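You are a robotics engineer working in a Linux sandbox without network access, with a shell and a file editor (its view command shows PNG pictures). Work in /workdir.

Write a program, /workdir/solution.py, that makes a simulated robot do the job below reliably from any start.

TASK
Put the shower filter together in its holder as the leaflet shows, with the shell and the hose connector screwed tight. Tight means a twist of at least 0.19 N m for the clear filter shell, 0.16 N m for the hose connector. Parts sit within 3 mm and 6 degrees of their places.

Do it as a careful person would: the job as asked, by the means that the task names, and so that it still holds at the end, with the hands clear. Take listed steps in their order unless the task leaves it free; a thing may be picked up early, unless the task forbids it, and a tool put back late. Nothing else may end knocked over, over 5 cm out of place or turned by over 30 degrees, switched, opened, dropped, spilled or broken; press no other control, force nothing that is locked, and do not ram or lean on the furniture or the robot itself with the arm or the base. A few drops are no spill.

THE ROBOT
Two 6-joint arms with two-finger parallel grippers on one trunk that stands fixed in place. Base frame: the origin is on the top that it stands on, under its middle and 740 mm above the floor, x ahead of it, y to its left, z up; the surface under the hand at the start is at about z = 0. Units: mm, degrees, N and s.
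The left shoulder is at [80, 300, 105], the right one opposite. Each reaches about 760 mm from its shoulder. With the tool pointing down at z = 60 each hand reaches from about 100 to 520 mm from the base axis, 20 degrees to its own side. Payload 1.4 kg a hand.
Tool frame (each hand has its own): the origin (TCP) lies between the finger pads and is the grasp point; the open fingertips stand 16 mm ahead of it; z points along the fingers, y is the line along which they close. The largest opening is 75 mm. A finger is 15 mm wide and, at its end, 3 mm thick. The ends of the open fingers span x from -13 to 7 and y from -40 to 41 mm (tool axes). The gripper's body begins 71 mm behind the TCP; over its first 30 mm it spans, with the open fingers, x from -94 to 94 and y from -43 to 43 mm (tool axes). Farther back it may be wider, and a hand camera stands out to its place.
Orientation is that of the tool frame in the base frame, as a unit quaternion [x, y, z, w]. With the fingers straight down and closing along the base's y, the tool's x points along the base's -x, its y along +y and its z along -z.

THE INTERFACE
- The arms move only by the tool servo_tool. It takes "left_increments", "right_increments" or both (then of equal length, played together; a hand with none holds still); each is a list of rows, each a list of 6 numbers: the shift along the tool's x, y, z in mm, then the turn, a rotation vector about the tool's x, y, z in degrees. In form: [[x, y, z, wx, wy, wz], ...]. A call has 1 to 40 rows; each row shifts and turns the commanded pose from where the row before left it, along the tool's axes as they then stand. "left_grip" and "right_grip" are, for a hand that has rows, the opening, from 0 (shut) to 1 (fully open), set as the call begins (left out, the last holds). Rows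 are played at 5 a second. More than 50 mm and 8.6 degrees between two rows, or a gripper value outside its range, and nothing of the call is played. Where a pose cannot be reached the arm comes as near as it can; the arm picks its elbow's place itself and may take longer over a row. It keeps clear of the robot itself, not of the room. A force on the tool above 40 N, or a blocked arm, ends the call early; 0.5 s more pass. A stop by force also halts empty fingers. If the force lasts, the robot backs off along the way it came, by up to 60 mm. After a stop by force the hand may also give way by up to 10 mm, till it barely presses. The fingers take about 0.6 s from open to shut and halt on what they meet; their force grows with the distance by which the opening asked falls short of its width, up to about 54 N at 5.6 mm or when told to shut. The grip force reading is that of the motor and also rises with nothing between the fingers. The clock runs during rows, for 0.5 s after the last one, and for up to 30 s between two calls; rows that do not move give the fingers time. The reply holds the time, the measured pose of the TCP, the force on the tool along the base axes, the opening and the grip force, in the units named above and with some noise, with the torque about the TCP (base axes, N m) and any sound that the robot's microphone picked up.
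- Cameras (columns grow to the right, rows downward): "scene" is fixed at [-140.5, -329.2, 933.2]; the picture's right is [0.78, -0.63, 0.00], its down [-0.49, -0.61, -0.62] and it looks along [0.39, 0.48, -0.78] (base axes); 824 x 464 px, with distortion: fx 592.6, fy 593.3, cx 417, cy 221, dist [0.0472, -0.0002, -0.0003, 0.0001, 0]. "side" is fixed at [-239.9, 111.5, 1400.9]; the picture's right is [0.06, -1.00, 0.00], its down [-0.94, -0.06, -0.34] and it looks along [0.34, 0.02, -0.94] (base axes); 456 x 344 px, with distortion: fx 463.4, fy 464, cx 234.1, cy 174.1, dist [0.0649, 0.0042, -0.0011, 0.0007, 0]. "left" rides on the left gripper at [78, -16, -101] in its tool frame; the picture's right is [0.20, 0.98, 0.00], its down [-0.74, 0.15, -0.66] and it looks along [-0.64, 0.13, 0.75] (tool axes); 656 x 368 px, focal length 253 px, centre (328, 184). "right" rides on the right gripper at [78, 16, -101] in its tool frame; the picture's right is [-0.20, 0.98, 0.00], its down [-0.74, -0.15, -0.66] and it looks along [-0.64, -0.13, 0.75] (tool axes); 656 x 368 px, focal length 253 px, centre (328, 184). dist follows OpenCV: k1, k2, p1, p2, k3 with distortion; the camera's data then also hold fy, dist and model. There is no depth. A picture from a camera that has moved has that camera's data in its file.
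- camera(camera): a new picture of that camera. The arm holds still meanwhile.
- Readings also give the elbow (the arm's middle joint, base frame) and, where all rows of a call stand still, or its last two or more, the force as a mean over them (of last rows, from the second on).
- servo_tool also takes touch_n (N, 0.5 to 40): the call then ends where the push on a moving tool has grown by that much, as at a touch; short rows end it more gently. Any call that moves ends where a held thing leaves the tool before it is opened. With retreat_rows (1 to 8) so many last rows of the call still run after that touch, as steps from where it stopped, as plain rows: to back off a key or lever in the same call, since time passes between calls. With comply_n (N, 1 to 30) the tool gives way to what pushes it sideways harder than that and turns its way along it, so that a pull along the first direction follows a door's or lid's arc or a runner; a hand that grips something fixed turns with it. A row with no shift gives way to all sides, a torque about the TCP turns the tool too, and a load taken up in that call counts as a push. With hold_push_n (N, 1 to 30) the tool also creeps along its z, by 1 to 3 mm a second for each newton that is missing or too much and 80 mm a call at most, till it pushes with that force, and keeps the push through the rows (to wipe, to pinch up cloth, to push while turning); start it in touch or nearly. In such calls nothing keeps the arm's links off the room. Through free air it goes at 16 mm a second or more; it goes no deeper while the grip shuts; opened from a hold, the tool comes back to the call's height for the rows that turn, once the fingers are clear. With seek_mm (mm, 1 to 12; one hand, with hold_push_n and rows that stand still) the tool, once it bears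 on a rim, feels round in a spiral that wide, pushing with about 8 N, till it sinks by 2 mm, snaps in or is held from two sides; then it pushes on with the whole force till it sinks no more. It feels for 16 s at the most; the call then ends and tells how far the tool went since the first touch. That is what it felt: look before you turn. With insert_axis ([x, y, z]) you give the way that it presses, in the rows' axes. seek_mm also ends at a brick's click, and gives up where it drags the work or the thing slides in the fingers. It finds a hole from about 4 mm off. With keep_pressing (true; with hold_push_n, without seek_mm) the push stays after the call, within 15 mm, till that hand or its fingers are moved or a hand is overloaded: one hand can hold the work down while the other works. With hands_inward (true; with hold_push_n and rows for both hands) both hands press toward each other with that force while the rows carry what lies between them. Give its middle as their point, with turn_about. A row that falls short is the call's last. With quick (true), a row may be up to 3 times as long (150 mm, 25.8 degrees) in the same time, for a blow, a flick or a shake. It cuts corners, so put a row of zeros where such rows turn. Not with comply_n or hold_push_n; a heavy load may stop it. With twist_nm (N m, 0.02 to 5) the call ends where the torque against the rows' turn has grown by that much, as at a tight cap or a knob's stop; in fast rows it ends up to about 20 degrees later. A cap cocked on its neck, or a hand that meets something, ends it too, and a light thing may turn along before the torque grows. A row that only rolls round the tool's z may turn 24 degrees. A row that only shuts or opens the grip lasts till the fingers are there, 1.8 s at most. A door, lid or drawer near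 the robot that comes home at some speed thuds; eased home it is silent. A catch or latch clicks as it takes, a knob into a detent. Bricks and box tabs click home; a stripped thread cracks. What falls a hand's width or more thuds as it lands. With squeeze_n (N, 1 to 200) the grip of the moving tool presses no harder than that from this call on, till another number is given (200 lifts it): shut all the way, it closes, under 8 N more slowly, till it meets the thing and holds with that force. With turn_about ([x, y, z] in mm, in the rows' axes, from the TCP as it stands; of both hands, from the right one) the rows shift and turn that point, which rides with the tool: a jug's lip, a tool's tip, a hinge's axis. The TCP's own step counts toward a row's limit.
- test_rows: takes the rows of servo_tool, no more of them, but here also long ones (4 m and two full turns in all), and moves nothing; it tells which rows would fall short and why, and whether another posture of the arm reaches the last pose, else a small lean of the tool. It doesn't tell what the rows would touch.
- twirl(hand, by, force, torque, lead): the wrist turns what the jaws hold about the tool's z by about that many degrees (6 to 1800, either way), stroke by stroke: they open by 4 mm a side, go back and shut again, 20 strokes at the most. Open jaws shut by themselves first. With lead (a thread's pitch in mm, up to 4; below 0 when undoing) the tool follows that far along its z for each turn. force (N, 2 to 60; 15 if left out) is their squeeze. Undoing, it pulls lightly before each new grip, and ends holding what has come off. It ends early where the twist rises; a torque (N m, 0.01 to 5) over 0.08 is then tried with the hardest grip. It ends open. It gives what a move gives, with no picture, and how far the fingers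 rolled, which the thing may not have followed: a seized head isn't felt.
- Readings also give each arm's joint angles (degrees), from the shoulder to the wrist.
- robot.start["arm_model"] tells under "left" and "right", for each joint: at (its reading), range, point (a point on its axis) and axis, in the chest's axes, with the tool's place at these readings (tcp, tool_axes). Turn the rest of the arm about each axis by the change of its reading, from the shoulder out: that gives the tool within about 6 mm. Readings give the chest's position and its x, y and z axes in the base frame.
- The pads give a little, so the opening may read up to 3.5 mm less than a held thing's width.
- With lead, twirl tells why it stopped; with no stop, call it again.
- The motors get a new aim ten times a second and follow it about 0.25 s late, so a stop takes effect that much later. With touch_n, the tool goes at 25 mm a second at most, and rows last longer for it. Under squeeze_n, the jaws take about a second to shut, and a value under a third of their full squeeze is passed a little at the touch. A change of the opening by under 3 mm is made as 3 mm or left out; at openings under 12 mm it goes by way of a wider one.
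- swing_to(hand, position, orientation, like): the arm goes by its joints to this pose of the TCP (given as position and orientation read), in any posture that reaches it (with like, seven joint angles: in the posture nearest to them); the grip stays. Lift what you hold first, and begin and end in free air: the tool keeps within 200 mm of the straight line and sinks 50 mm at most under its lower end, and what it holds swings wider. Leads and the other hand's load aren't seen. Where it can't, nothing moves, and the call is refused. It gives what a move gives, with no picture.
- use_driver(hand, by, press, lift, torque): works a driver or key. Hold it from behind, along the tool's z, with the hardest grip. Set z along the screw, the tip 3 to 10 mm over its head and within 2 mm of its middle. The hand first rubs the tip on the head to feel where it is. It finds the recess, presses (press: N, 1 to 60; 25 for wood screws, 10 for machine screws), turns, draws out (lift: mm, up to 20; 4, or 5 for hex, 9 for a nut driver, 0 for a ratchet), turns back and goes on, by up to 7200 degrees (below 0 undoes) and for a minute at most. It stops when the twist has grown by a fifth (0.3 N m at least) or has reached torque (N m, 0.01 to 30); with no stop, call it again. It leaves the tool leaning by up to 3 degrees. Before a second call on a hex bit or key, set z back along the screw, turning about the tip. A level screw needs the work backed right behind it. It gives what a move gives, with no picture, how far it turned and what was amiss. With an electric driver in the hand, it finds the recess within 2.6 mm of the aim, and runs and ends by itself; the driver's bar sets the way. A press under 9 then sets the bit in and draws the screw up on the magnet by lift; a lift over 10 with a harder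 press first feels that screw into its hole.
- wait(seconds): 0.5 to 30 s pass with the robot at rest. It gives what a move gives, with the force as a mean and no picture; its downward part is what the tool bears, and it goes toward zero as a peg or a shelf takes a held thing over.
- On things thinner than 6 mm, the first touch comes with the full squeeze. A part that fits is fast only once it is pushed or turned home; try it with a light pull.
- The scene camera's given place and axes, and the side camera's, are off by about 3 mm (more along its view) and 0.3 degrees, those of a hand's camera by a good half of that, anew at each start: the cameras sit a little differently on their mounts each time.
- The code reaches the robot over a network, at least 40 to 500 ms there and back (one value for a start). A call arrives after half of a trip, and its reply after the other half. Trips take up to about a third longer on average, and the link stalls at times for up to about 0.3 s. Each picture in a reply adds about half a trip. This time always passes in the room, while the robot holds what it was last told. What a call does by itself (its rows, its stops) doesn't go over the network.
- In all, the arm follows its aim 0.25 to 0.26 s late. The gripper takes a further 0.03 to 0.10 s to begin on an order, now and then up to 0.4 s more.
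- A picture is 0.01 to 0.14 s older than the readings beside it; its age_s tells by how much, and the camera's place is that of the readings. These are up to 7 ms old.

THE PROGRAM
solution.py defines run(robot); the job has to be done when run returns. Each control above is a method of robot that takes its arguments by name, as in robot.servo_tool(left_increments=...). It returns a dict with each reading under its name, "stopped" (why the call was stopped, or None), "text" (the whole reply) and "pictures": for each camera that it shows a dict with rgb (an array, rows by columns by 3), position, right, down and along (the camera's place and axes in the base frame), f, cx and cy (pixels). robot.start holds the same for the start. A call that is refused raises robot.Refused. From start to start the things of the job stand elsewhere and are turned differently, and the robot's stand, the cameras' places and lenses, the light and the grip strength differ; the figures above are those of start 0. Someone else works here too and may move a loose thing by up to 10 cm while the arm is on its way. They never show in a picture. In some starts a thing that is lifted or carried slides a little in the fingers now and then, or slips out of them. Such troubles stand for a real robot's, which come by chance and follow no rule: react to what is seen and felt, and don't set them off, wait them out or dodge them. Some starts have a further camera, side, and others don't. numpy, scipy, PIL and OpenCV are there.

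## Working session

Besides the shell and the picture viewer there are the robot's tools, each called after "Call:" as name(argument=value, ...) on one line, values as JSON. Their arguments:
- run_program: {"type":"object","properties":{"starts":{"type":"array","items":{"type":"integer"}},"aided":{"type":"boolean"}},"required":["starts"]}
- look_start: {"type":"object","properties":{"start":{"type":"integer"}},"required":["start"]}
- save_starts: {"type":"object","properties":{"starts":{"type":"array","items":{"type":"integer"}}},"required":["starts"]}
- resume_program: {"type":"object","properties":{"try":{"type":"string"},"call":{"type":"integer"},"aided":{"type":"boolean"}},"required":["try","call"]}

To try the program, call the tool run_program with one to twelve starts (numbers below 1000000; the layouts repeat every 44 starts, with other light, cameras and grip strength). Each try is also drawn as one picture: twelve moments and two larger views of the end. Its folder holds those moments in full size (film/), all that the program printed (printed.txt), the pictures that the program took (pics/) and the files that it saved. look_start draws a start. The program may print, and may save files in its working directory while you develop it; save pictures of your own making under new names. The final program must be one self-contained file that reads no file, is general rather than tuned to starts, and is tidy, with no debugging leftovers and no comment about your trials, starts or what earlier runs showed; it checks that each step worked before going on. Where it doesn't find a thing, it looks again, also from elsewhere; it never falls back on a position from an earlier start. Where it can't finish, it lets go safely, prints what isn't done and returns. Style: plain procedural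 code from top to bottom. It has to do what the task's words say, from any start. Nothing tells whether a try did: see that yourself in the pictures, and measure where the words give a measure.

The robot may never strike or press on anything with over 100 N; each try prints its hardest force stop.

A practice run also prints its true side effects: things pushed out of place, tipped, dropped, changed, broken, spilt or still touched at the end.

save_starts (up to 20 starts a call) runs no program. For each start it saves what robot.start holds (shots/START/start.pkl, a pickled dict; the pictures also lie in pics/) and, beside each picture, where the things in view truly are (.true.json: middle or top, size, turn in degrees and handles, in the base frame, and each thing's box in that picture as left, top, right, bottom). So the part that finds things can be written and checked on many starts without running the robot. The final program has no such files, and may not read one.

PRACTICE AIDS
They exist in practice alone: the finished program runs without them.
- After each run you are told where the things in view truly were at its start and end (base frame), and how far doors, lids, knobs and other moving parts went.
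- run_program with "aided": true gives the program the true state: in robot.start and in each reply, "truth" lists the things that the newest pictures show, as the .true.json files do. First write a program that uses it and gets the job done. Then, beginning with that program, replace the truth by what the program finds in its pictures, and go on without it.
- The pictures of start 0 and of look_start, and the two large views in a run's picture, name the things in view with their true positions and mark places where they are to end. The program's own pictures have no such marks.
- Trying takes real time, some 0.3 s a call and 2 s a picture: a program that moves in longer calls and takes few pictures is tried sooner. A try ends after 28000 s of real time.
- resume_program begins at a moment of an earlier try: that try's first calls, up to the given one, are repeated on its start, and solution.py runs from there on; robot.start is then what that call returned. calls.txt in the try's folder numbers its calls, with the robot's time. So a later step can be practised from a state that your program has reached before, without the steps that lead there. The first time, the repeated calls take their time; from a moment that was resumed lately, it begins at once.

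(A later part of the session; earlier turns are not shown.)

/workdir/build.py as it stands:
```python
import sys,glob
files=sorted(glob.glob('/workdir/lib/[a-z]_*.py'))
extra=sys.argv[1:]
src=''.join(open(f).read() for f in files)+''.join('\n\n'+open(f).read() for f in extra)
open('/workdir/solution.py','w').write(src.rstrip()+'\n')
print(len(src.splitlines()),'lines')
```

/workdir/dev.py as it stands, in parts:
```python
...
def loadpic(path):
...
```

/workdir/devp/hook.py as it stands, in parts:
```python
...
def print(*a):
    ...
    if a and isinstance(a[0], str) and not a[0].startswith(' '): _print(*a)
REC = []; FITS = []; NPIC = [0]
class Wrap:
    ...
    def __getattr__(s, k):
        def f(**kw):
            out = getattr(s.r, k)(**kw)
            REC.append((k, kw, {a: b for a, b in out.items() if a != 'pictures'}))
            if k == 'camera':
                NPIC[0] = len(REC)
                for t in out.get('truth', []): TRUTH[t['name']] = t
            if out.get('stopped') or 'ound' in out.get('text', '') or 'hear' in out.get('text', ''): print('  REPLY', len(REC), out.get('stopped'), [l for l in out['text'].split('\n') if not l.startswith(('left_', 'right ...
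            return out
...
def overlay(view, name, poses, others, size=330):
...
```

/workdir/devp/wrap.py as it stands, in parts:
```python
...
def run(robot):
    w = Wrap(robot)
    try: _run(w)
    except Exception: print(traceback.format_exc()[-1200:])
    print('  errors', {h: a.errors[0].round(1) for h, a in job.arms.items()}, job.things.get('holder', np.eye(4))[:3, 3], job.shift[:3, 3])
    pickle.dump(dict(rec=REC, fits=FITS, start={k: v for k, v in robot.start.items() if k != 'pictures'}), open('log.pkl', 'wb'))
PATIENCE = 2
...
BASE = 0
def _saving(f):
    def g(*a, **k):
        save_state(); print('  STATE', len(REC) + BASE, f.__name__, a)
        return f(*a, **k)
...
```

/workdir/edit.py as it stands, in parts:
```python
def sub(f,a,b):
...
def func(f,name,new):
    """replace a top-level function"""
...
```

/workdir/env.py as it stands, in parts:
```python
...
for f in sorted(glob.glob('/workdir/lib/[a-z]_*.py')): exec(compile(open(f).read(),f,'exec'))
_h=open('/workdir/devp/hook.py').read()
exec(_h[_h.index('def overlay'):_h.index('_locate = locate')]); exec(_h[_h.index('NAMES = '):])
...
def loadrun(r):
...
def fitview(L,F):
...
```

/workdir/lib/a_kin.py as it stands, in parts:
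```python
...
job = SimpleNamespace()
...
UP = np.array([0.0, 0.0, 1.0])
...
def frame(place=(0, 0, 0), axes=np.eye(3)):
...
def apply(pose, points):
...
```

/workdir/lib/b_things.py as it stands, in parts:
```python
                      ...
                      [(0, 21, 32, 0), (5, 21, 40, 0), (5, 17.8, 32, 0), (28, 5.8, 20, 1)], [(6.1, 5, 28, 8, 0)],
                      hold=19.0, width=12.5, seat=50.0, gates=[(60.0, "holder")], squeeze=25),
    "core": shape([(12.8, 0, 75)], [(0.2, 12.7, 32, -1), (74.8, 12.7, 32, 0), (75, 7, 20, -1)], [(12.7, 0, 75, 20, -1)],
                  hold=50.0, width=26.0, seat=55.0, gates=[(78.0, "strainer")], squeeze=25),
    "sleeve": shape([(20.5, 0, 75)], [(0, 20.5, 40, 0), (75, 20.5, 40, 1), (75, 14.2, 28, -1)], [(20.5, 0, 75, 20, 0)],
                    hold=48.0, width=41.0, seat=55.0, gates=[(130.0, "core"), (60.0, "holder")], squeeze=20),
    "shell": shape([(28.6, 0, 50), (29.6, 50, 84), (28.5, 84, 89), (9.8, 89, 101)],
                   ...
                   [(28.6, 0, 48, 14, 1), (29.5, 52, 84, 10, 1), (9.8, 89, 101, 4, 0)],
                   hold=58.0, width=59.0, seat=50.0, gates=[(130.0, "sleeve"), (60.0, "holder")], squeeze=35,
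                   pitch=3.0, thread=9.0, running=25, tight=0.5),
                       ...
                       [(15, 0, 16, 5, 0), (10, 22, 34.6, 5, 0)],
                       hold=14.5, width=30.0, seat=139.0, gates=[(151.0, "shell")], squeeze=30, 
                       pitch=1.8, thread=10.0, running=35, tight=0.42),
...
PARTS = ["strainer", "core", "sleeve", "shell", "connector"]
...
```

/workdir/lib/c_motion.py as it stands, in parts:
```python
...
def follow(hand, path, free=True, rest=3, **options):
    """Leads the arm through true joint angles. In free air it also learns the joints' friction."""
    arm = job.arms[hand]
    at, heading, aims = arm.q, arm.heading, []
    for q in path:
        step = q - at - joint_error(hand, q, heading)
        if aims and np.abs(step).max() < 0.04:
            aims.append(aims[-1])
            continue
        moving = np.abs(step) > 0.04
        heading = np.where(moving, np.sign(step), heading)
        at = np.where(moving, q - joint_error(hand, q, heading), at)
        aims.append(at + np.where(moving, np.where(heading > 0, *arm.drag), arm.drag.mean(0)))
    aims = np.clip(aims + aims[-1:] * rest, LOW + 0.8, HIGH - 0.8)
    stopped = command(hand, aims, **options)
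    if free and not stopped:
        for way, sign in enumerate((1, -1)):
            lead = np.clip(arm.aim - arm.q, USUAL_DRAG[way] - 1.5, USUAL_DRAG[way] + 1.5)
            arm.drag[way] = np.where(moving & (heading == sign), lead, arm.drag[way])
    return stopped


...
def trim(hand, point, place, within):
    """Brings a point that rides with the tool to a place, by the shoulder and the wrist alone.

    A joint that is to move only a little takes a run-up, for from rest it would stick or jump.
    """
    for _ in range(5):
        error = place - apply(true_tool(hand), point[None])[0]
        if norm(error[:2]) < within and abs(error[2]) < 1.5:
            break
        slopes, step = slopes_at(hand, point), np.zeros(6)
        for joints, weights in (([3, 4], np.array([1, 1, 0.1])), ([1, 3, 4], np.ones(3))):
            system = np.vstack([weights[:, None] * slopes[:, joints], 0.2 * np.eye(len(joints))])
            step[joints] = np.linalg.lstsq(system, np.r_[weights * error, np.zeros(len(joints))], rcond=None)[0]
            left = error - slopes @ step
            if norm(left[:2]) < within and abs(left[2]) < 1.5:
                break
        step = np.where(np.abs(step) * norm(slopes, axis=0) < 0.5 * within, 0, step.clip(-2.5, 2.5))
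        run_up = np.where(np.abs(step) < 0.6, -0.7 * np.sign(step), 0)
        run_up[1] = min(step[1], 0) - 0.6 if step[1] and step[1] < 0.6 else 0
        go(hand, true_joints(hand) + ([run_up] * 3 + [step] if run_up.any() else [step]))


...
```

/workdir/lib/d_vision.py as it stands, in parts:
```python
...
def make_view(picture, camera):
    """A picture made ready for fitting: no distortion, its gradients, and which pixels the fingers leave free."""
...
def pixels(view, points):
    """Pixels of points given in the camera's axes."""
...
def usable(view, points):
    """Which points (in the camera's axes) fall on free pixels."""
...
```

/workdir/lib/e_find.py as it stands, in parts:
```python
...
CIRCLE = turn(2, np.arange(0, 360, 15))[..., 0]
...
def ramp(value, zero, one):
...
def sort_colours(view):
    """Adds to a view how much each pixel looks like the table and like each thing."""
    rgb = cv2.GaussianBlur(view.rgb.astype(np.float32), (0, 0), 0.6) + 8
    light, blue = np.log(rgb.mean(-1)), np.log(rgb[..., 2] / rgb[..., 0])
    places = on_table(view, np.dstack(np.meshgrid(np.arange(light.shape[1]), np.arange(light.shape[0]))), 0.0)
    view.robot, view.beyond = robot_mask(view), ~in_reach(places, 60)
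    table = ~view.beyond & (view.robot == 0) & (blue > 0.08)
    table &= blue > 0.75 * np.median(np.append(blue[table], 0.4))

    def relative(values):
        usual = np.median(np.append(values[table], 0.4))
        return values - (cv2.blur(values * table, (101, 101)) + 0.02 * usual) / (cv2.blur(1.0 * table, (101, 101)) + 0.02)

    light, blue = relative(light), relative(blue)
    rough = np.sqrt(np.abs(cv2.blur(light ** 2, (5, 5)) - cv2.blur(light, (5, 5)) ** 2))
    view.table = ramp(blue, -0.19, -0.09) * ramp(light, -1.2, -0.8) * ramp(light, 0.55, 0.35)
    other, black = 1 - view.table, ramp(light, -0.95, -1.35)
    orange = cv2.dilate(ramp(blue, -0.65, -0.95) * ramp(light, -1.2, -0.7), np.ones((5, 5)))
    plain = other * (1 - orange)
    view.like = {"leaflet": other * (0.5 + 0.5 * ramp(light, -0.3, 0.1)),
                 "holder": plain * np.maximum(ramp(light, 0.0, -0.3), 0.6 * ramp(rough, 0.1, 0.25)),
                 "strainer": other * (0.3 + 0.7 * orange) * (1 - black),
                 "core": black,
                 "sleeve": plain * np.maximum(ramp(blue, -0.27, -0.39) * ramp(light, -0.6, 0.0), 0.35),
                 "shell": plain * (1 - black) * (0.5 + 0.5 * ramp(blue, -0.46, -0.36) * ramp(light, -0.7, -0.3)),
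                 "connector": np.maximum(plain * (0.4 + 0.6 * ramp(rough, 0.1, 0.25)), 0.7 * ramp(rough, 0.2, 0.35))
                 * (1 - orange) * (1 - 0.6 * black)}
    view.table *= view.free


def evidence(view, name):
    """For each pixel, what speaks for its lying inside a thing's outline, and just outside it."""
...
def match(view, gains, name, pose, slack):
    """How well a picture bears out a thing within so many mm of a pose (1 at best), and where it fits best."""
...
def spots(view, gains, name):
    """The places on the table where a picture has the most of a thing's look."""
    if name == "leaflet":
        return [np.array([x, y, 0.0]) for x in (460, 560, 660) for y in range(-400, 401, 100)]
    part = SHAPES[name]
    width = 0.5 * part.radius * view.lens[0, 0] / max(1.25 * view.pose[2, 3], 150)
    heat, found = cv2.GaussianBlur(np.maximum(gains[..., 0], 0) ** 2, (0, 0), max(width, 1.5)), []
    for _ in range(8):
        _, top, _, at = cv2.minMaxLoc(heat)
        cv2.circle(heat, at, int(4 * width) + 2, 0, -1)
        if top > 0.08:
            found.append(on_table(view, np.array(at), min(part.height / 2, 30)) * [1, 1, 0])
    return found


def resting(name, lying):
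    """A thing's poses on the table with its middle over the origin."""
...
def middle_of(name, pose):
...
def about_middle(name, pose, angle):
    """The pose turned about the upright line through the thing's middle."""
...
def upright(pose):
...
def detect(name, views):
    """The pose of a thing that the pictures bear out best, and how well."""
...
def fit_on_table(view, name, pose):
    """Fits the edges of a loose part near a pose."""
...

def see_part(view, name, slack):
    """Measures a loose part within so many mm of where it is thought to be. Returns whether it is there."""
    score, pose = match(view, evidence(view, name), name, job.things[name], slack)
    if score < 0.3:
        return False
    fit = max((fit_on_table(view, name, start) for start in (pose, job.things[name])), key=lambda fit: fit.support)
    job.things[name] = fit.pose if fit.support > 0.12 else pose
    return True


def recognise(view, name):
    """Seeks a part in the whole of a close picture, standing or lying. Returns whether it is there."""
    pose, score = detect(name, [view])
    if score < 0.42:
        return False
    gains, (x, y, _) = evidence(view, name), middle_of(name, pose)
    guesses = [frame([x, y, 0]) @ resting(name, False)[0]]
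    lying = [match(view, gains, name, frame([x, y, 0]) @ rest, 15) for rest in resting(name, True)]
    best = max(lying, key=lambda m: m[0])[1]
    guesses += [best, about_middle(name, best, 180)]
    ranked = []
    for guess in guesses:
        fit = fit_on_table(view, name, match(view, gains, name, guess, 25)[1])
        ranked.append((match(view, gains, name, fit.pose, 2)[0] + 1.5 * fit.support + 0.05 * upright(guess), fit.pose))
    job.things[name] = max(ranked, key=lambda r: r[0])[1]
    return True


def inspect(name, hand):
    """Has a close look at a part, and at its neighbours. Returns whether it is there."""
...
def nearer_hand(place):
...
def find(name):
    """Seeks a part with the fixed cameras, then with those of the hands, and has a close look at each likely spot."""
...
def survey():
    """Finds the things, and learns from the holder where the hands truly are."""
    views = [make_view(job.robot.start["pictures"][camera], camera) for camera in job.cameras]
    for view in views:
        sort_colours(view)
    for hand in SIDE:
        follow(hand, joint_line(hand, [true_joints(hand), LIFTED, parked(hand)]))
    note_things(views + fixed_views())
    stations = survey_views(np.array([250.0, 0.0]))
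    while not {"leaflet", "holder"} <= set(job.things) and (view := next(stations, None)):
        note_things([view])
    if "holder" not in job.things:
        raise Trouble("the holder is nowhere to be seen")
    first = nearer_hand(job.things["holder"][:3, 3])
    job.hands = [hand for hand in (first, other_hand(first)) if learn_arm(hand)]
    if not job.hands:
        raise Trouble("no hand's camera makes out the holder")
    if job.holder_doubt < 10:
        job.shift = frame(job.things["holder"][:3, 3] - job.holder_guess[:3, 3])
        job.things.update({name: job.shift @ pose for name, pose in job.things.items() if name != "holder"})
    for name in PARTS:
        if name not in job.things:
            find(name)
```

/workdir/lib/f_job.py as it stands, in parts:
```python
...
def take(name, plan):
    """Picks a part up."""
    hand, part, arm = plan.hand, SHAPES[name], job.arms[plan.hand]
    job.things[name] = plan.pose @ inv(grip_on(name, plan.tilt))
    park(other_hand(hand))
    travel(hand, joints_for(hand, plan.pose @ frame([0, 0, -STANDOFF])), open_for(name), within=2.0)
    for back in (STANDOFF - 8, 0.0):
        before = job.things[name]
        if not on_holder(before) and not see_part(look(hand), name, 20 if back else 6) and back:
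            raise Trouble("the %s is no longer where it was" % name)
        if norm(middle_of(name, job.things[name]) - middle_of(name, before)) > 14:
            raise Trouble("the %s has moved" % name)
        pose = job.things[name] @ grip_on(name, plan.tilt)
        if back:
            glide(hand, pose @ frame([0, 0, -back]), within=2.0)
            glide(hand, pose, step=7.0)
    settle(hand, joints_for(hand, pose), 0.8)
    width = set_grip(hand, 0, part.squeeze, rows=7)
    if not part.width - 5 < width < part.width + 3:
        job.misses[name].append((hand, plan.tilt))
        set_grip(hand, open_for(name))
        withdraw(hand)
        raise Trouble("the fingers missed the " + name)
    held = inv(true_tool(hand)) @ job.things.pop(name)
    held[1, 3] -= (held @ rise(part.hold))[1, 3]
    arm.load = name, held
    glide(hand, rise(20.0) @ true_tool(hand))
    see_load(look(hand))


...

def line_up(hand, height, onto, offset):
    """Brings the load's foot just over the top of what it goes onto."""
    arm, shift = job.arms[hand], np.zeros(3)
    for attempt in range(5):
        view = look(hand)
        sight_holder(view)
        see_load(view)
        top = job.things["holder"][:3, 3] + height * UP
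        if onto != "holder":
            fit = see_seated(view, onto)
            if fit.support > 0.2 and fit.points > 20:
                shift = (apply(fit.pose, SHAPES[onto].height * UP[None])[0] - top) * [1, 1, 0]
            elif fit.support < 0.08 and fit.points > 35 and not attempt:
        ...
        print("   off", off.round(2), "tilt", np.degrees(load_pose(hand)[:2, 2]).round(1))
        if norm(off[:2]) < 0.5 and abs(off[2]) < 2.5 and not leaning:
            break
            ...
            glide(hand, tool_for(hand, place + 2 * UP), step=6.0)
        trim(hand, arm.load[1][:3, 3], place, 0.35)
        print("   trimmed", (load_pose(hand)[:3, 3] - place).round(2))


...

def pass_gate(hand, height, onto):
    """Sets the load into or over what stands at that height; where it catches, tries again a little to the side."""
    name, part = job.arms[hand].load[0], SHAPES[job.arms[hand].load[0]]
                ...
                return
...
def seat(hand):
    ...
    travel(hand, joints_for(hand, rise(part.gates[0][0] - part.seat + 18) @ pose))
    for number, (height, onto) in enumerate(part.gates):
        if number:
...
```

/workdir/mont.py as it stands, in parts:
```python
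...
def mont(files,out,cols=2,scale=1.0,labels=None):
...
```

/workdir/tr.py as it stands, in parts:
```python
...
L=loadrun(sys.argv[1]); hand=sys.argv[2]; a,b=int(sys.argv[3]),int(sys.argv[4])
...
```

```bash
cd /workdir && cat > pv.py <<'E'
from env import *
ims=[];lab=[]
for a in sys.argv[1:]:
    r,ks=a.split(':'); L=loadrun('runs/'+r)
    for k in ks.split(','):
        im=cv2.imread(L['files'][int(k)]+'.png'); ims.append(cv2.resize(im,(656,368))); lab.append(f'{r} {k}')
mont(ims,'v/a.png',2,labels=lab)
E
export OMP_NUM_THREADS=1; python3 pv.py 017_start7:177,180 017_start13:252,276,279,231; python3 tr.py runs/017_start7 right 106 136
```

```text
106 6 daim [-0.9  -3.53  8.7  -6.84 -0.28  1.66] dq [-0.33 -0.18  5.89 -4.41 -0.2   0.31] lead [-0.51 -1.8   0.94 -1.14 -0.83  0.59]
107 7 daim [ 0.29  2.64 -1.4   3.11 -0.31 -0.67] dq [ 0.04 -0.14 -0.02  1.17 -0.5   0.02] lead [-0.26  0.97 -0.44  0.81 -0.63 -0.11]
108 7 daim [ 0.04 -0.57 -0.02 -2.54  1.32  0.02] dq [ 0.02 -1.04  0.   -0.92 -0.16 -0.02] lead [-0.25  1.44 -0.46 -0.81  0.85 -0.07]
109 7 daim [ 0.02  0.47  0.    2.06  0.23 -0.02] dq [-0.03  0.36  0.19  0.01  0.46  0.02] lead [-0.19  1.55 -0.65  1.24  0.63 -0.1 ]
110 7 daim [-0.03 -1.68  0.19  0.28 -1.41  0.02] dq [-0.01 -0.1  -0.08  0.15  0.21 -0.01] lead [-0.21 -0.03 -0.38  1.36 -0.99 -0.08]
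111 7 daim [-0.01 -0.1  -0.08  0.15 -0.34 -0.01] dq [ 0.03  0.02  0.01  0.19 -0.59 -0.02] lead [-0.25 -0.14 -0.47  1.32 -0.74 -0.07]
113 7 daim [ 0.03  0.02  0.01 -2.6   1.51 -0.02] dq [ 0.06  0.02  0.02 -0.19 -0.08 -0.01] lead [-0.29 -0.14 -0.48 -1.08  0.86 -0.07]
114 7 daim [ 0.06  0.02  0.02 -0.28  0.6  -0.01] dq [-0.14 -0.02  0.   -0.6   1.06  0.02] lead [-0.09 -0.1  -0.46 -0.76  0.4  -0.11]
115 7 daim [-0.14 -0.02  0.    2.53 -1.92  0.02] dq [ 0.01  0.01 -0.01  0.31 -0.44 -0.01] lead [-0.24 -0.13 -0.45  1.47 -1.07 -0.08]
116 7 daim [ 0.01  0.01 -0.01  0.15 -0.36 -0.01] dq [ 0.05  0.   -0.01  0.59 -0.54  0.  ] lead [-0.27 -0.12 -0.45  1.03 -0.89 -0.09]
117 7 daim [ 0.05  0.   -0.01 -2.35  1.47  0.  ] dq [-0.02 -0.    0.01 -0.18 -0.08  0.01] lead [-0.21 -0.12 -0.48 -1.14  0.66 -0.09]
119 7 daim [-0.02 -0.    0.01 -0.37  0.55  0.01] dq [-0.05 -0.02 -0.01 -0.31  0.61 -0.  ] lead [-0.18 -0.1  -0.45 -1.19  0.6  -0.08]
120 7 daim [-0.05 -0.02 -0.01 -0.05 -0.74 -0.  ] dq [-0.01 -0.02  0.07 -0.31 -0.11  0.01] lead [-0.21 -0.11 -0.53 -0.93 -0.03 -0.1 ]
121 7 daim [-0.01 -0.02  0.07  2.3   0.8   0.01] dq [ 0.08 -0.    0.    0.1  -0.11 -0.01] lead [-0.3  -0.12 -0.46  1.28  0.87 -0.07]
122 7 daim [ 0.08 -0.    0.    0.24  0.6  -0.01] dq [ 0.08 -0.01 -0.    0.3   0.52 -0.03] lead [-0.3  -0.12 -0.46  1.22  0.95 -0.06]
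123 7 daim [ 0.08 -0.01 -0.   -2.31 -1.99 -0.03] dq [ 0.01 -0.01 -0.01  0.01 -0.14  0.01] lead [-0.23 -0.12 -0.45 -1.1  -0.9  -0.1 ]
125 7 daim [ 0.01 -0.01 -0.01 -0.17 -0.51  0.01] dq [-0.09 -0.01  0.02 -0.08 -0.47  0.  ] lead [-0.13 -0.11 -0.48 -1.19 -0.94 -0.09]
126 7 daim [-0.09 -0.01  0.02 -0.11 -0.28  0.  ] dq [ 0.03 -0.01  0.02 -0.67 -0.41  0.01] lead [-0.25 -0.11 -0.48 -0.62 -0.8  -0.1 ]
127 7 daim [ 0.03 -0.01  0.02  2.49  1.94  0.01] dq [ 0.01 -0.01  0.03  0.57  0.41 -0.  ] lead [-0.24 -0.11 -0.49  1.3   0.74 -0.09]
128 7 daim [ 0.01 -0.01  0.03 -0.9  -1.88 -0.  ] dq [-0.01 -0.01 -0.02  0.1  -0.27 -0.  ] lead [-0.22 -0.11 -0.44  0.29 -0.87 -0.08]
129 7 daim [-0.01 -0.01 -0.02 -1.04 -0.06 -0.  ] dq [-0.07  0.01 -0.01  0.37 -0.14 -0.01] lead [-0.16 -0.13 -0.45 -1.12 -0.78 -0.08]
131 7 daim [-0.07  0.01 -0.01 -0.5   2.15 -0.01] dq [ 0.01 -0.06  0.06 -0.7   0.51  0.  ] lead [-0.24 -0.06 -0.53 -0.92  0.86 -0.09]
132 7 daim [ 0.01 -0.06  0.06  2.44  0.1   0.  ] dq [ 0.05 -0.    0.02  0.14  0.12  0.03] lead [-0.27 -0.12 -0.48  1.39  0.85 -0.12]
133 7 daim [ 0.05 -0.    0.02 -1.09 -1.86  0.03] dq [-0.04  0.03  0.2   0.06 -0.12  0.02] lead [-0.18 -0.15 -0.66  0.23 -0.89 -0.11]
134 7 daim [-0.04  0.03  0.2  -1.36  0.87  0.02] dq [-0.11 -0.    0.04 -0.15  0.18 -0.  ] lead [-0.11 -0.12 -0.5  -0.98 -0.2  -0.09]
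135 7 daim [-0.11 -0.    0.04 -0.09  1.18 -0.  ] dq [ 0.05  0.    0.    0.4   0.23 -0.02] lead [-0.28 -0.13 -0.47 -1.47  0.75 -0.06]
136 9 daim [ 0.05  3.39  0.    1.5  -0.82 -0.02] dq [-0.    2.1   0.06 -0.15 -0.11  0.03] lead [-0.22  1.16 -0.52  0.18  0.04 -0.11]
```

View /workdir/v/a.png

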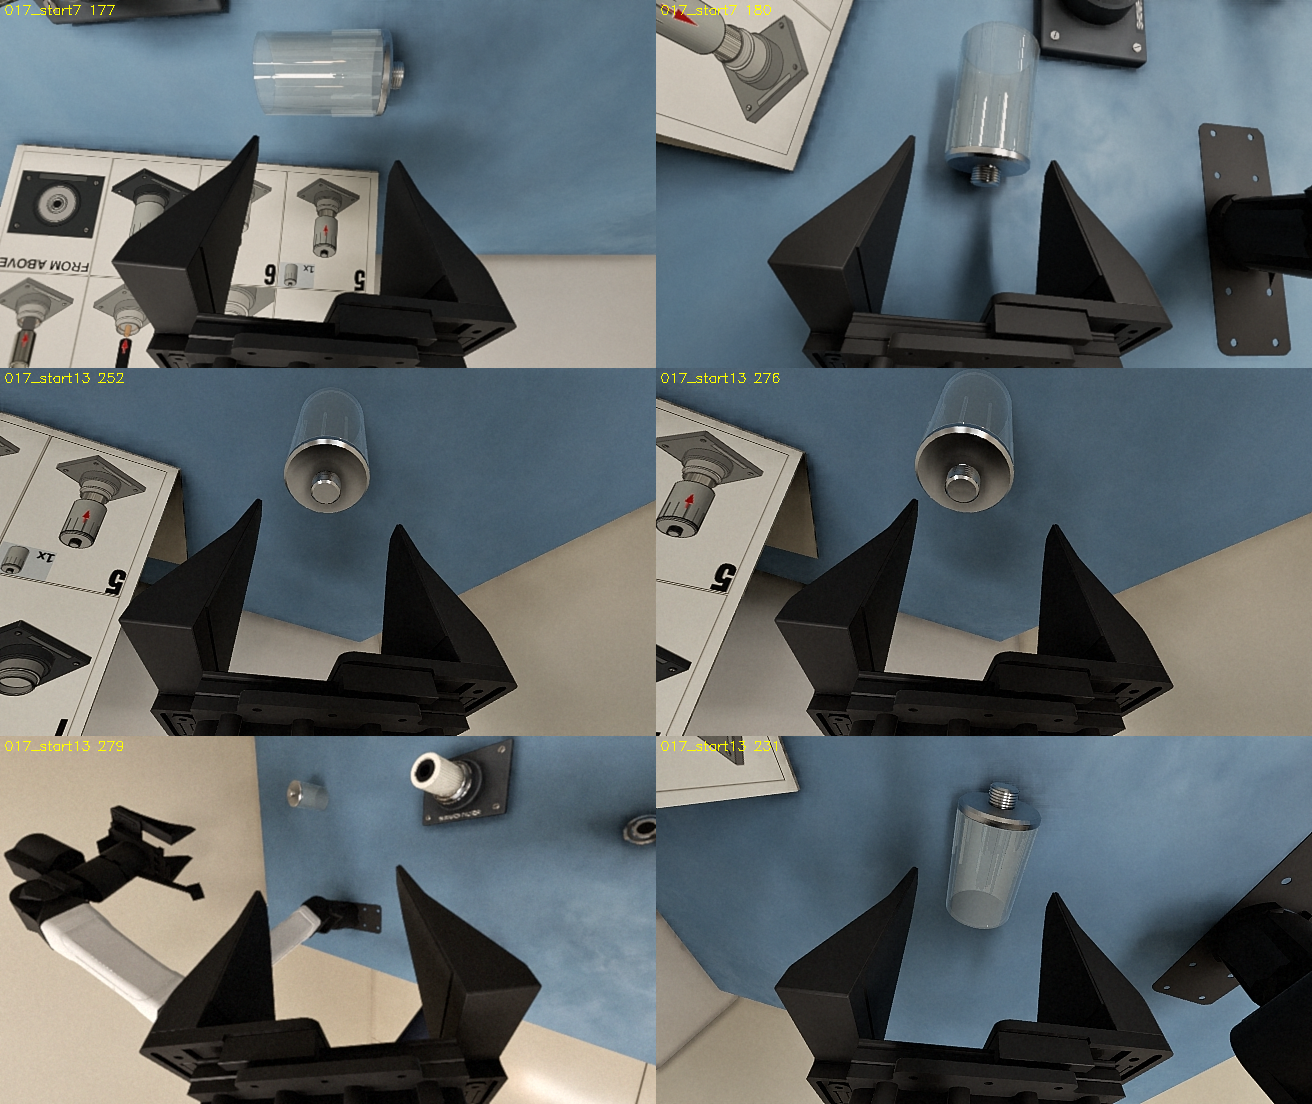

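```bash
cd /workdir && export OMP_NUM_THREADS=1; python3 - <<'E'
from env import *
ims=[];lab=[]
for r,ks in (('017_start7',(82,88)),('017_start13',(90,91,99,100,103,106))):
    L=loadrun('runs/'+r)
    for k in ks:
        F=L['fits'][k]; v=fitview(L,F)
        ims.append(overlay(v,F['name'],[F['pose']],F['others'],380)); lab.append(f"{k} {F['support']:.2f}")
for r,k,box in (('017_start7',180,(270,10,400,200)),('017_start13',252,(270,10,390,160)),('017_start13',231,(270,35,400,205)),('017_start7',177,(240,15,420,130))):
    L=loadrun('runs/'+r); im=cv2.imread(L['files'][k]+'.png')[box[1]:box[3],box[0]:box[2]]; s=380/max(im.shape)
    ims.append(cv2.resize(im,None,fx=s,fy=s,interpolation=cv2.INTER_CUBIC)); lab.append(str(k))
mont(ims,'v/a.png',4,labels=lab)
E
```

```text
(no output)
```

View /workdir/v/a.png

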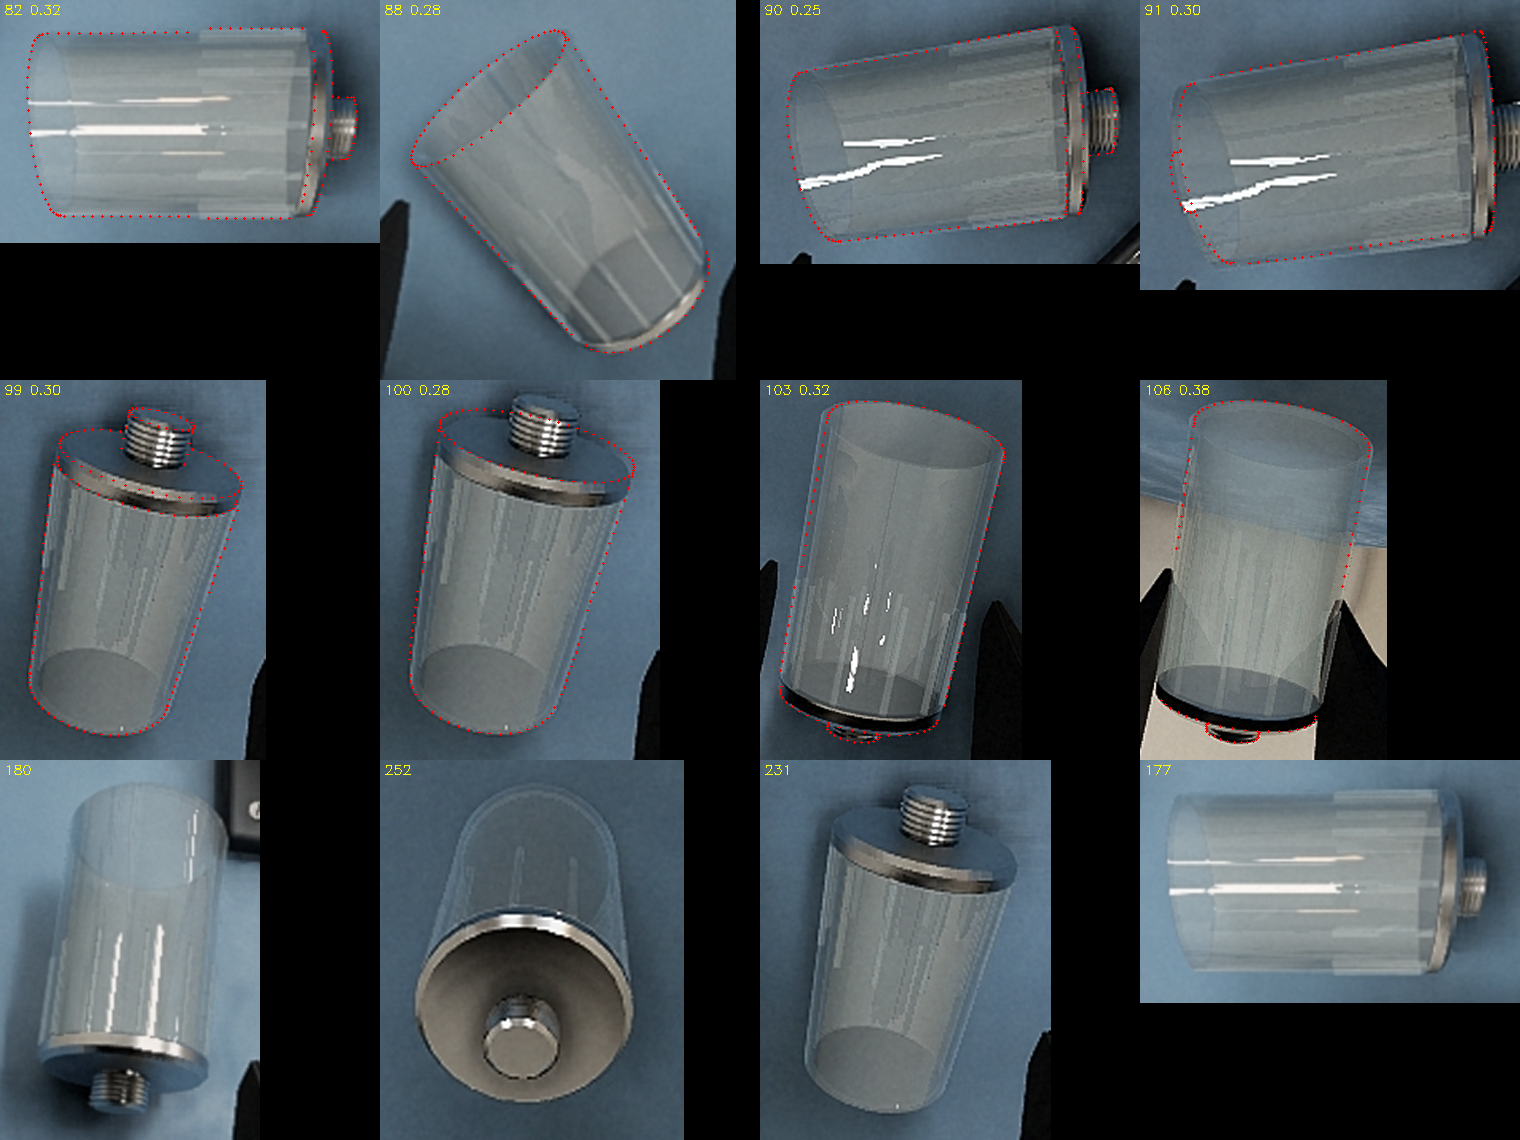

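```bash
cd /workdir && export OMP_NUM_THREADS=1; python3 - <<'E'
from env import *
rows=[]
for r,k in (('017_start7',180),('017_start7',177),('017_start13',252),('017_start13',231),('017_start13',209)):
    L=loadrun('runs/'+r); im=cv2.imread(L['files'][k]+'.png')[:230,200:460]
    full=cv2.imread(L['files'][k]+'.png')[...,::-1]
    rgb=cv2.GaussianBlur(full.astype(np.float32),(0,0),.6)+8; light,blue=np.log(rgb.mean(-1)),np.log(rgb[...,2]/rgb[...,0])
    table=blue>0.08; table&=blue>0.75*np.median(blue[table])
    rel=lambda v:v-(cv2.blur(v*table,(101,101))+.02*np.median(v[table]))/(cv2.blur(1.*table,(101,101))+.02)
    print(r,k,np.median(blue[table]).round(2))
    l,b=rel(light),rel(blue); rough=np.sqrt(np.abs(cv2.blur(l**2,(5,5))-cv2.blur(l,(5,5))**2))
    cm=lambda a:cv2.applyColorMap((255*np.clip(a,0,1)).astype(np.uint8),cv2.COLORMAP_JET)[:230,200:460]
    rows.append(np.vstack([im,cm(.25-b/.4),cm(.5+l/1.),cm(rough/.4)]))
cv2.imwrite('v/a.png',np.hstack(rows))
E
```

```text
017_start7 180 0.32
017_start7 177 0.34
017_start13 252 0.36
017_start13 231 0.35
017_start13 209 0.35
```

View /workdir/v/a.png

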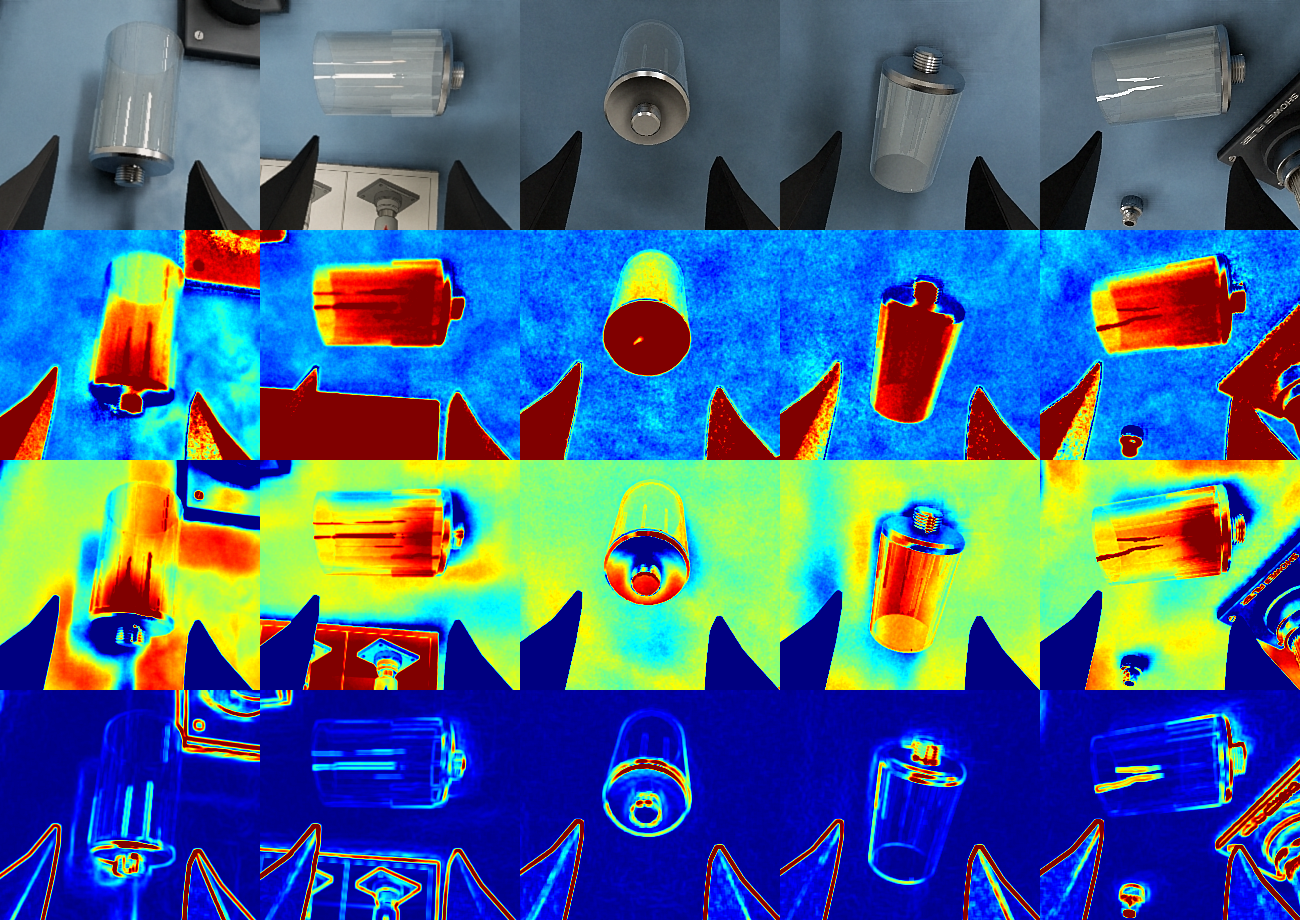

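```bash
cd /workdir && cat det.py; cat det2.py | head -40
```

```text
from env import *
def setup(s):
    class R: start=start(s)
    prepare(R)
    return R.start
def views_of(S,cams=('scene','side')): return [make_view(S["pictures"][c],c) for c in cams]
from det import *
import time
cams=sys.argv[1].split(','); ss=eval(sys.argv[2]); H={}
for s in ss:
    S=setup(s); T={NAMES.get(n,n):truepose(t) for n,t in truth(s).items()}
    t0=time.time(); V=views_of(S,cams); out=f'{s:2d}'
    for name in ['leaflet','holder','strainer','sleeve','core','shell','connector']:
        p,sc=detect(name,V,['lying' if name=='shell' else 'standing'])
        if p is None: out+=f' | {name[:3]} none      '; continue
        if sc>0.4: job.things[name]=p
        if name=='holder': H[s]=(p,sc); out+=f' | hol {sc:.2f} {p[0,3]:3.0f},{p[1,3]:4.0f},{np.degrees(np.arctan2(p[1,0],p[0,0])):3.0f}'; continue
        if name not in T: out+=f' | {name[:3]} {sc:.2f}  ?? '; continue
        m=rise(SHAPES[name].height/2 if name in SHAPES else 0); e=norm((p@m-T[name]@m)[:2,3]); k=2 if name=='shell' else 0
        a=np.degrees(np.arccos(np.clip(p[:3,k]@T[name][:3,k],-1,1)))
        out+=f' | {name[:3]} {sc:.2f} {e:3.0f}'+('!' if e>15 and sc>.4 else ' ')+(f'{a:3.0f}' if name in('shell','leaflet') else '')
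    print(out,f'{time.time()-t0:.0f}s',flush=True)
pickle.dump(H,open('holders_%s.pkl'%ss[0],'wb'))
```

```bash
cd /workdir && python3 - <<'E'
from edit import *
sub('e_find.py','''    rough = np.sqrt(np.abs(''','''    rough = view.rough = np.sqrt(np.abs(''')
sub('e_find.py','''                 "shell": plain * (1 - black) * (0.5 + 0.5 * ramp(blue, -0.46, -0.36) * ramp(light, -0.7, -0.3)),
''','''                 "shell": np.maximum(other, ramp(blue, -0.05, -0.12)) * (1 - orange) * (1 - black)
                 * (0.7 + 0.3 * ramp(blue, -0.46, -0.36) * ramp(light, -0.7, -0.3)),
''')
func('e_find.py','see_part','''
def see_part(view, name, slack):
    """Measures a loose part within so many mm of where it is thought to be. Returns whether it is there."""
    score, pose = match(view, evidence(view, name), name, job.things[name], slack)
    fit = max((fit_on_table(view, name, start) for start in (pose, job.things[name])), key=lambda fit: fit.support)
    print("   see_part", name, round(score, 2))
    if score + fit.support < 0.5:
        return False
    job.things[name] = fit.pose if fit.support > 0.12 else pose
    return True


def glitter(view, pose):
    """How much glitters where the shell at this pose has its metal band and its threaded stub."""
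    rings = [(r * CIRCLE + z * UP) for r, z in ((28.5, 86.5), (6.0, 93.0), (6.0, 98.0))]
    shares = []
    for points in (rings[0], np.vstack(rings[1:])):
        seen = apply(inv(view.pose) @ pose, points)
        u, v = pixels(view, seen[usable(view, seen)]).round().astype(int).T
        shares.append(ramp(view.rough[v, u], 0.06, 0.2).sum() / max(len(u), 8))
    return np.mean(shares)
''')
func('e_find.py','recognise','''
def recognise(view, name):
    """Seeks a part in the whole of a close picture, standing or lying. Returns whether it is there."""
    gains, (pose, score) = evidence(view, name), detect(name, [view])
    guesses = [job.things[name]]
    if score > 0.3:
        place = frame(middle_of(name, pose) * [1, 1, 0])
        lying = max((match(view, gains, name, place @ rest, 15) for rest in resting(name, True)), key=lambda m: m[0])[1]
        guesses += [place @ resting(name, False)[0], lying, about_middle(name, lying, 180)]
    ranked = []
    for guess in guesses:
        fit = fit_on_table(view, name, match(view, gains, name, guess, 25)[1])
        merit = match(view, gains, name, fit.pose, 2)[0] + 1.5 * fit.support
        ranked.append((merit + (0.6 * glitter(view, fit.pose) if name == "shell" else 0.05 * upright(guess)), merit, fit.pose))
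        print("   guess", np.round(ranked[-1][:2], 2), round(fit.support, 2), middle_of(name, fit.pose).round(), fit.pose[:3, 2].round(1))
    _, merit, job.things[name] = max(ranked, key=lambda r: r[0])
    return merit > 0.7
''')
sub('c_motion.py','''            arm.drag[way] = np.where(moving & (heading == sign), lead, arm.drag[way])
''','''            arm.drag[way] += 0.6 * (moving & (heading == sign)) * (lead - arm.drag[way])
''')
sub('c_motion.py','''    for _ in range(5):
        error = place''','''    for _ in range(8):
        error = place''')
sub('b_things.py','gates=[(60.0, "holder")]','gates=[(60.0, "holder", 0.6)]')
sub('b_things.py','gates=[(78.0, "strainer")]','gates=[(78.0, "strainer", 0.6)]')
sub('b_things.py','gates=[(130.0, "core"), (60.0, "holder")]','gates=[(130.0, "core", 0.9), (60.0, "holder", 1.3)]')
sub('b_things.py','gates=[(130.0, "sleeve"), (60.0, "holder")]','gates=[(130.0, "sleeve", 1.5), (60.0, "holder", 0.7)]')
sub('b_things.py','gates=[(151.0, "shell")]','gates=[(151.0, "shell", 0.6)]')
sub('f_job.py','def line_up(hand, height, onto, offset):','def line_up(hand, height, onto, within, offset):')
sub('f_job.py','if norm(off[:2]) < 0.5 and','if norm(off[:2]) < within and')
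sub('f_job.py','place, 0.35)','place, 0.75 * within)')
sub('f_job.py','def pass_gate(hand, height, onto):','def pass_gate(hand, height, onto, within):')
sub('f_job.py','line_up(hand, height, onto, offset)\n','line_up(hand, height, onto, within, offset)\n')
sub('f_job.py','''(height, onto) in enumerate''','''(height, onto, within) in enumerate''')
sub('f_job.py','''        pass_gate(hand, height, onto)
''','''        pass_gate(hand, height, onto, within)
''')
sub('devp/hook.py','''                NPIC[0] = len(REC)
''','''                NPIC[0] = len(REC)
                SNAP[len(REC)] = pickle.dumps({a: b for a, b in vars(job).items() if a not in ('robot', 'reply')})
''')
sub('devp/hook.py','REC = [];','SNAP = {}; REC = [];')
sub('devp/hook.py',"if out.get('stopped') or","if out.get('stopped') or 'out of reach' in out.get('text', '') or")
s=open('devp/wrap.py').read().replace("dict(rec=REC, fits=FITS","dict(snap=SNAP, rec=REC, fits=FITS").replace("print('  STATE', len(REC) + BASE, f.__name__, a)","print('  STATE', len(REC) + BASE, a)")
open('devp/wrap.py','w').write(s)
E
cat >> env.py <<'E'
def snapview(L,k):
    """restores the job as it was at picture k and returns the view"""
    vars(job).update(pickle.loads(L['snap'][k])); cam=L['rec'][k-1][1]['camera']
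    return make_view(loadpic(L['files'][k]),cam)
E
sed -i "s/detect(name,V,\['lying' if name=='shell' else 'standing'\])/detect(name,V)/; s/^pickle.dump(H.*//" det2.py
export OMP_NUM_THREADS=1; (python3 det2.py scene,side "range(0,44,2)" > o1 2>&1 & python3 det2.py scene "range(1,44,2)" > o2 2>&1; wait); cat o1 o2 | awk -F'|' '{print $1,$7,$8}'
```

```text
 0   she 0.76   3   3   con 0.42   1  3s
 2   she 1.40   6   2   con 0.35 786  3s
 4   she 1.14  16!  8   con 0.69   1  3s
 6   she 1.57   6   4   con 0.26   7  3s
 8   she 0.88  11   3   con 0.57  11  3s
10   she 1.28  23! 90   con 0.97   6  3s
12   she 1.01   1   0   con 0.63   2  3s
14   she 0.96   5   5   con 0.39   4  3s
16   she 1.51  10   2   con 0.43   4  3s
18   she 1.10   9   2   con 0.56   2  3s
20   she 0.70   2   2   con 0.51   2  3s
22   she 0.99   5 175   con 0.45   6  3s
24   she 1.61   2   3   con 0.69   3  3s
26   she 1.45   4 179   con 0.88   2  3s
28   she 1.37   3  88   con 0.59   3  3s
30   she 1.31   6   2   con 0.29 582  3s
32   she 1.45   2   1   con 0.40   2  3s
34   she 0.39 900  83   con 0.45   2  3s
36   she 1.10   0   0   con 0.53   4  3s
38   she 1.20   8   3   con 0.61   6  3s
40   she 1.51   8   2   con 0.34   7  3s
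42   she 1.46   6   1   con 0.29   6  3s
 1   she 0.72  11 175   con 0.34 207  2s
 3   she 0.67  10 170   con 0.40  97! 1s
 5   she 0.73 967! 47   con 0.45   2  2s
 7   she 0.81  13 178   con 0.36   3  2s
 9   she 0.34  18   5   con 0.25  15  2s
11   she 0.54   5   2   con 0.52 384! 2s
13   she 0.74   7   1   con 0.36 306  2s
15   she 0.37   7   3   con 0.50 259! 2s
17   she 0.73   5   4   con 0.39 288  2s
19   she 0.80   3  85   con 0.20 536  2s
21   she 0.39   5   2   con 0.30   5  2s
23   she 0.32   5  90   con 0.31 192  1s
25   she 0.72  20!  2   con 0.35 181  2s
27   she 0.44  24!  1   con 0.21  12  2s
29   she 0.44  11 176   con 0.49 110! 2s
31   she 0.56   1 176   con 0.43   5  2s
33   she 0.65  20! 79   con 0.47 201! 2s
35   she 0.28 295  56   con 0.48 129! 2s
37   she 0.68   7 177   con 0.51 127! 2s
39   she 0.86  15 177   con 0.26 362  2s
41   she 0.73   6   3   con 0.28 184  2s
43   she 0.74  20!174   con 0.38 214  2s
```

```bash
cd /workdir && python3 - <<'E'
from edit import *
sub('e_find.py','''    for name in PARTS:
        if name not in job.things:
            find(name)
''','''    for name in sorted(set(PARTS) & set(job.things), key=lambda name: -job.things[name][1, 3]):
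        inspect(name, nearer_hand(job.things[name][:3, 3]))
    for name in PARTS:
        if name not in job.things:
            find(name)
''')
E
python3 build.py devp/hook.py devp/wrap.py
```

```text
1731 lines
```

Call:
run_program(starts=[7,13], aided=true)

```text
start 7: the program ran to its end; ended at 325 s after 92 calls; force stops 0; side effects: none; picture: runs/018_start7/film.png
truly, at the start (base frame, mm): filter strainer middle [308.0, 63.0, 14.0], turned -76.0 degrees; carbon core middle [240.0, -56.0, 38.0], turned 114.0 degrees; pleated sleeve middle [196.0, -110.0, 38.0], turned -1.0 degrees; clear filter shell middle [293.0, 228.0, 29.0], turned -93.0 degrees; hose connector middle [134.0, -25.0, 18.0], turned -33.0 degrees; leaflet middle [494.0, 52.0, 133.0], turned -99.0 degrees
truly, at the end (base frame, mm): filter strainer middle [308.0, 63.0, 14.0], turned -76.0 degrees; carbon core middle [240.0, -56.0, 38.0], turned 114.0 degrees; pleated sleeve middle [196.0, -110.0, 38.0], turned -1.0 degrees; clear filter shell middle [293.0, 228.0, 29.0], turned -93.0 degrees; hose connector middle [134.0, -25.0, 18.0], turned -33.0 degrees
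Trouble: the connector is nowhere to be seen
Not done: the strainer is not in place; the core is not in place; the sleeve is not in place; the shell is not in place; the connector is not in place

start 13: the program ran to its end; ended at 379 s after 94 calls; force stops 0; side effects: none; picture: runs/018_start13/film.png
truly, at the start (base frame, mm): filter strainer middle [315.0, -73.0, 14.0], turned -175.0 degrees; carbon core middle [337.0, 218.0, 38.0], turned -169.0 degrees; pleated sleeve middle [306.0, 126.0, 38.0], turned 47.0 degrees; clear filter shell middle [159.0, 37.0, 29.0], turned -140.0 degrees; hose connector middle [212.0, -160.0, 18.0], turned 175.0 degrees; leaflet middle [613.0, 93.0, 133.0], turned -80.0 degrees
truly, at the end (base frame, mm): filter strainer middle [315.0, -73.0, 14.0], turned -175.0 degrees; carbon core middle [337.0, 218.0, 38.0], turned -169.0 degrees; pleated sleeve middle [306.0, 126.0, 38.0], turned 47.0 degrees; clear filter shell middle [159.0, 37.0, 29.0], turned -140.0 degrees; hose connector middle [212.0, -160.0, 18.0], turned 175.0 degrees
Trouble: the connector is nowhere to be seen
Not done: the strainer is not in place; the core is not in place; the sleeve is not in place; the shell is not in place; the connector is not in place
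```

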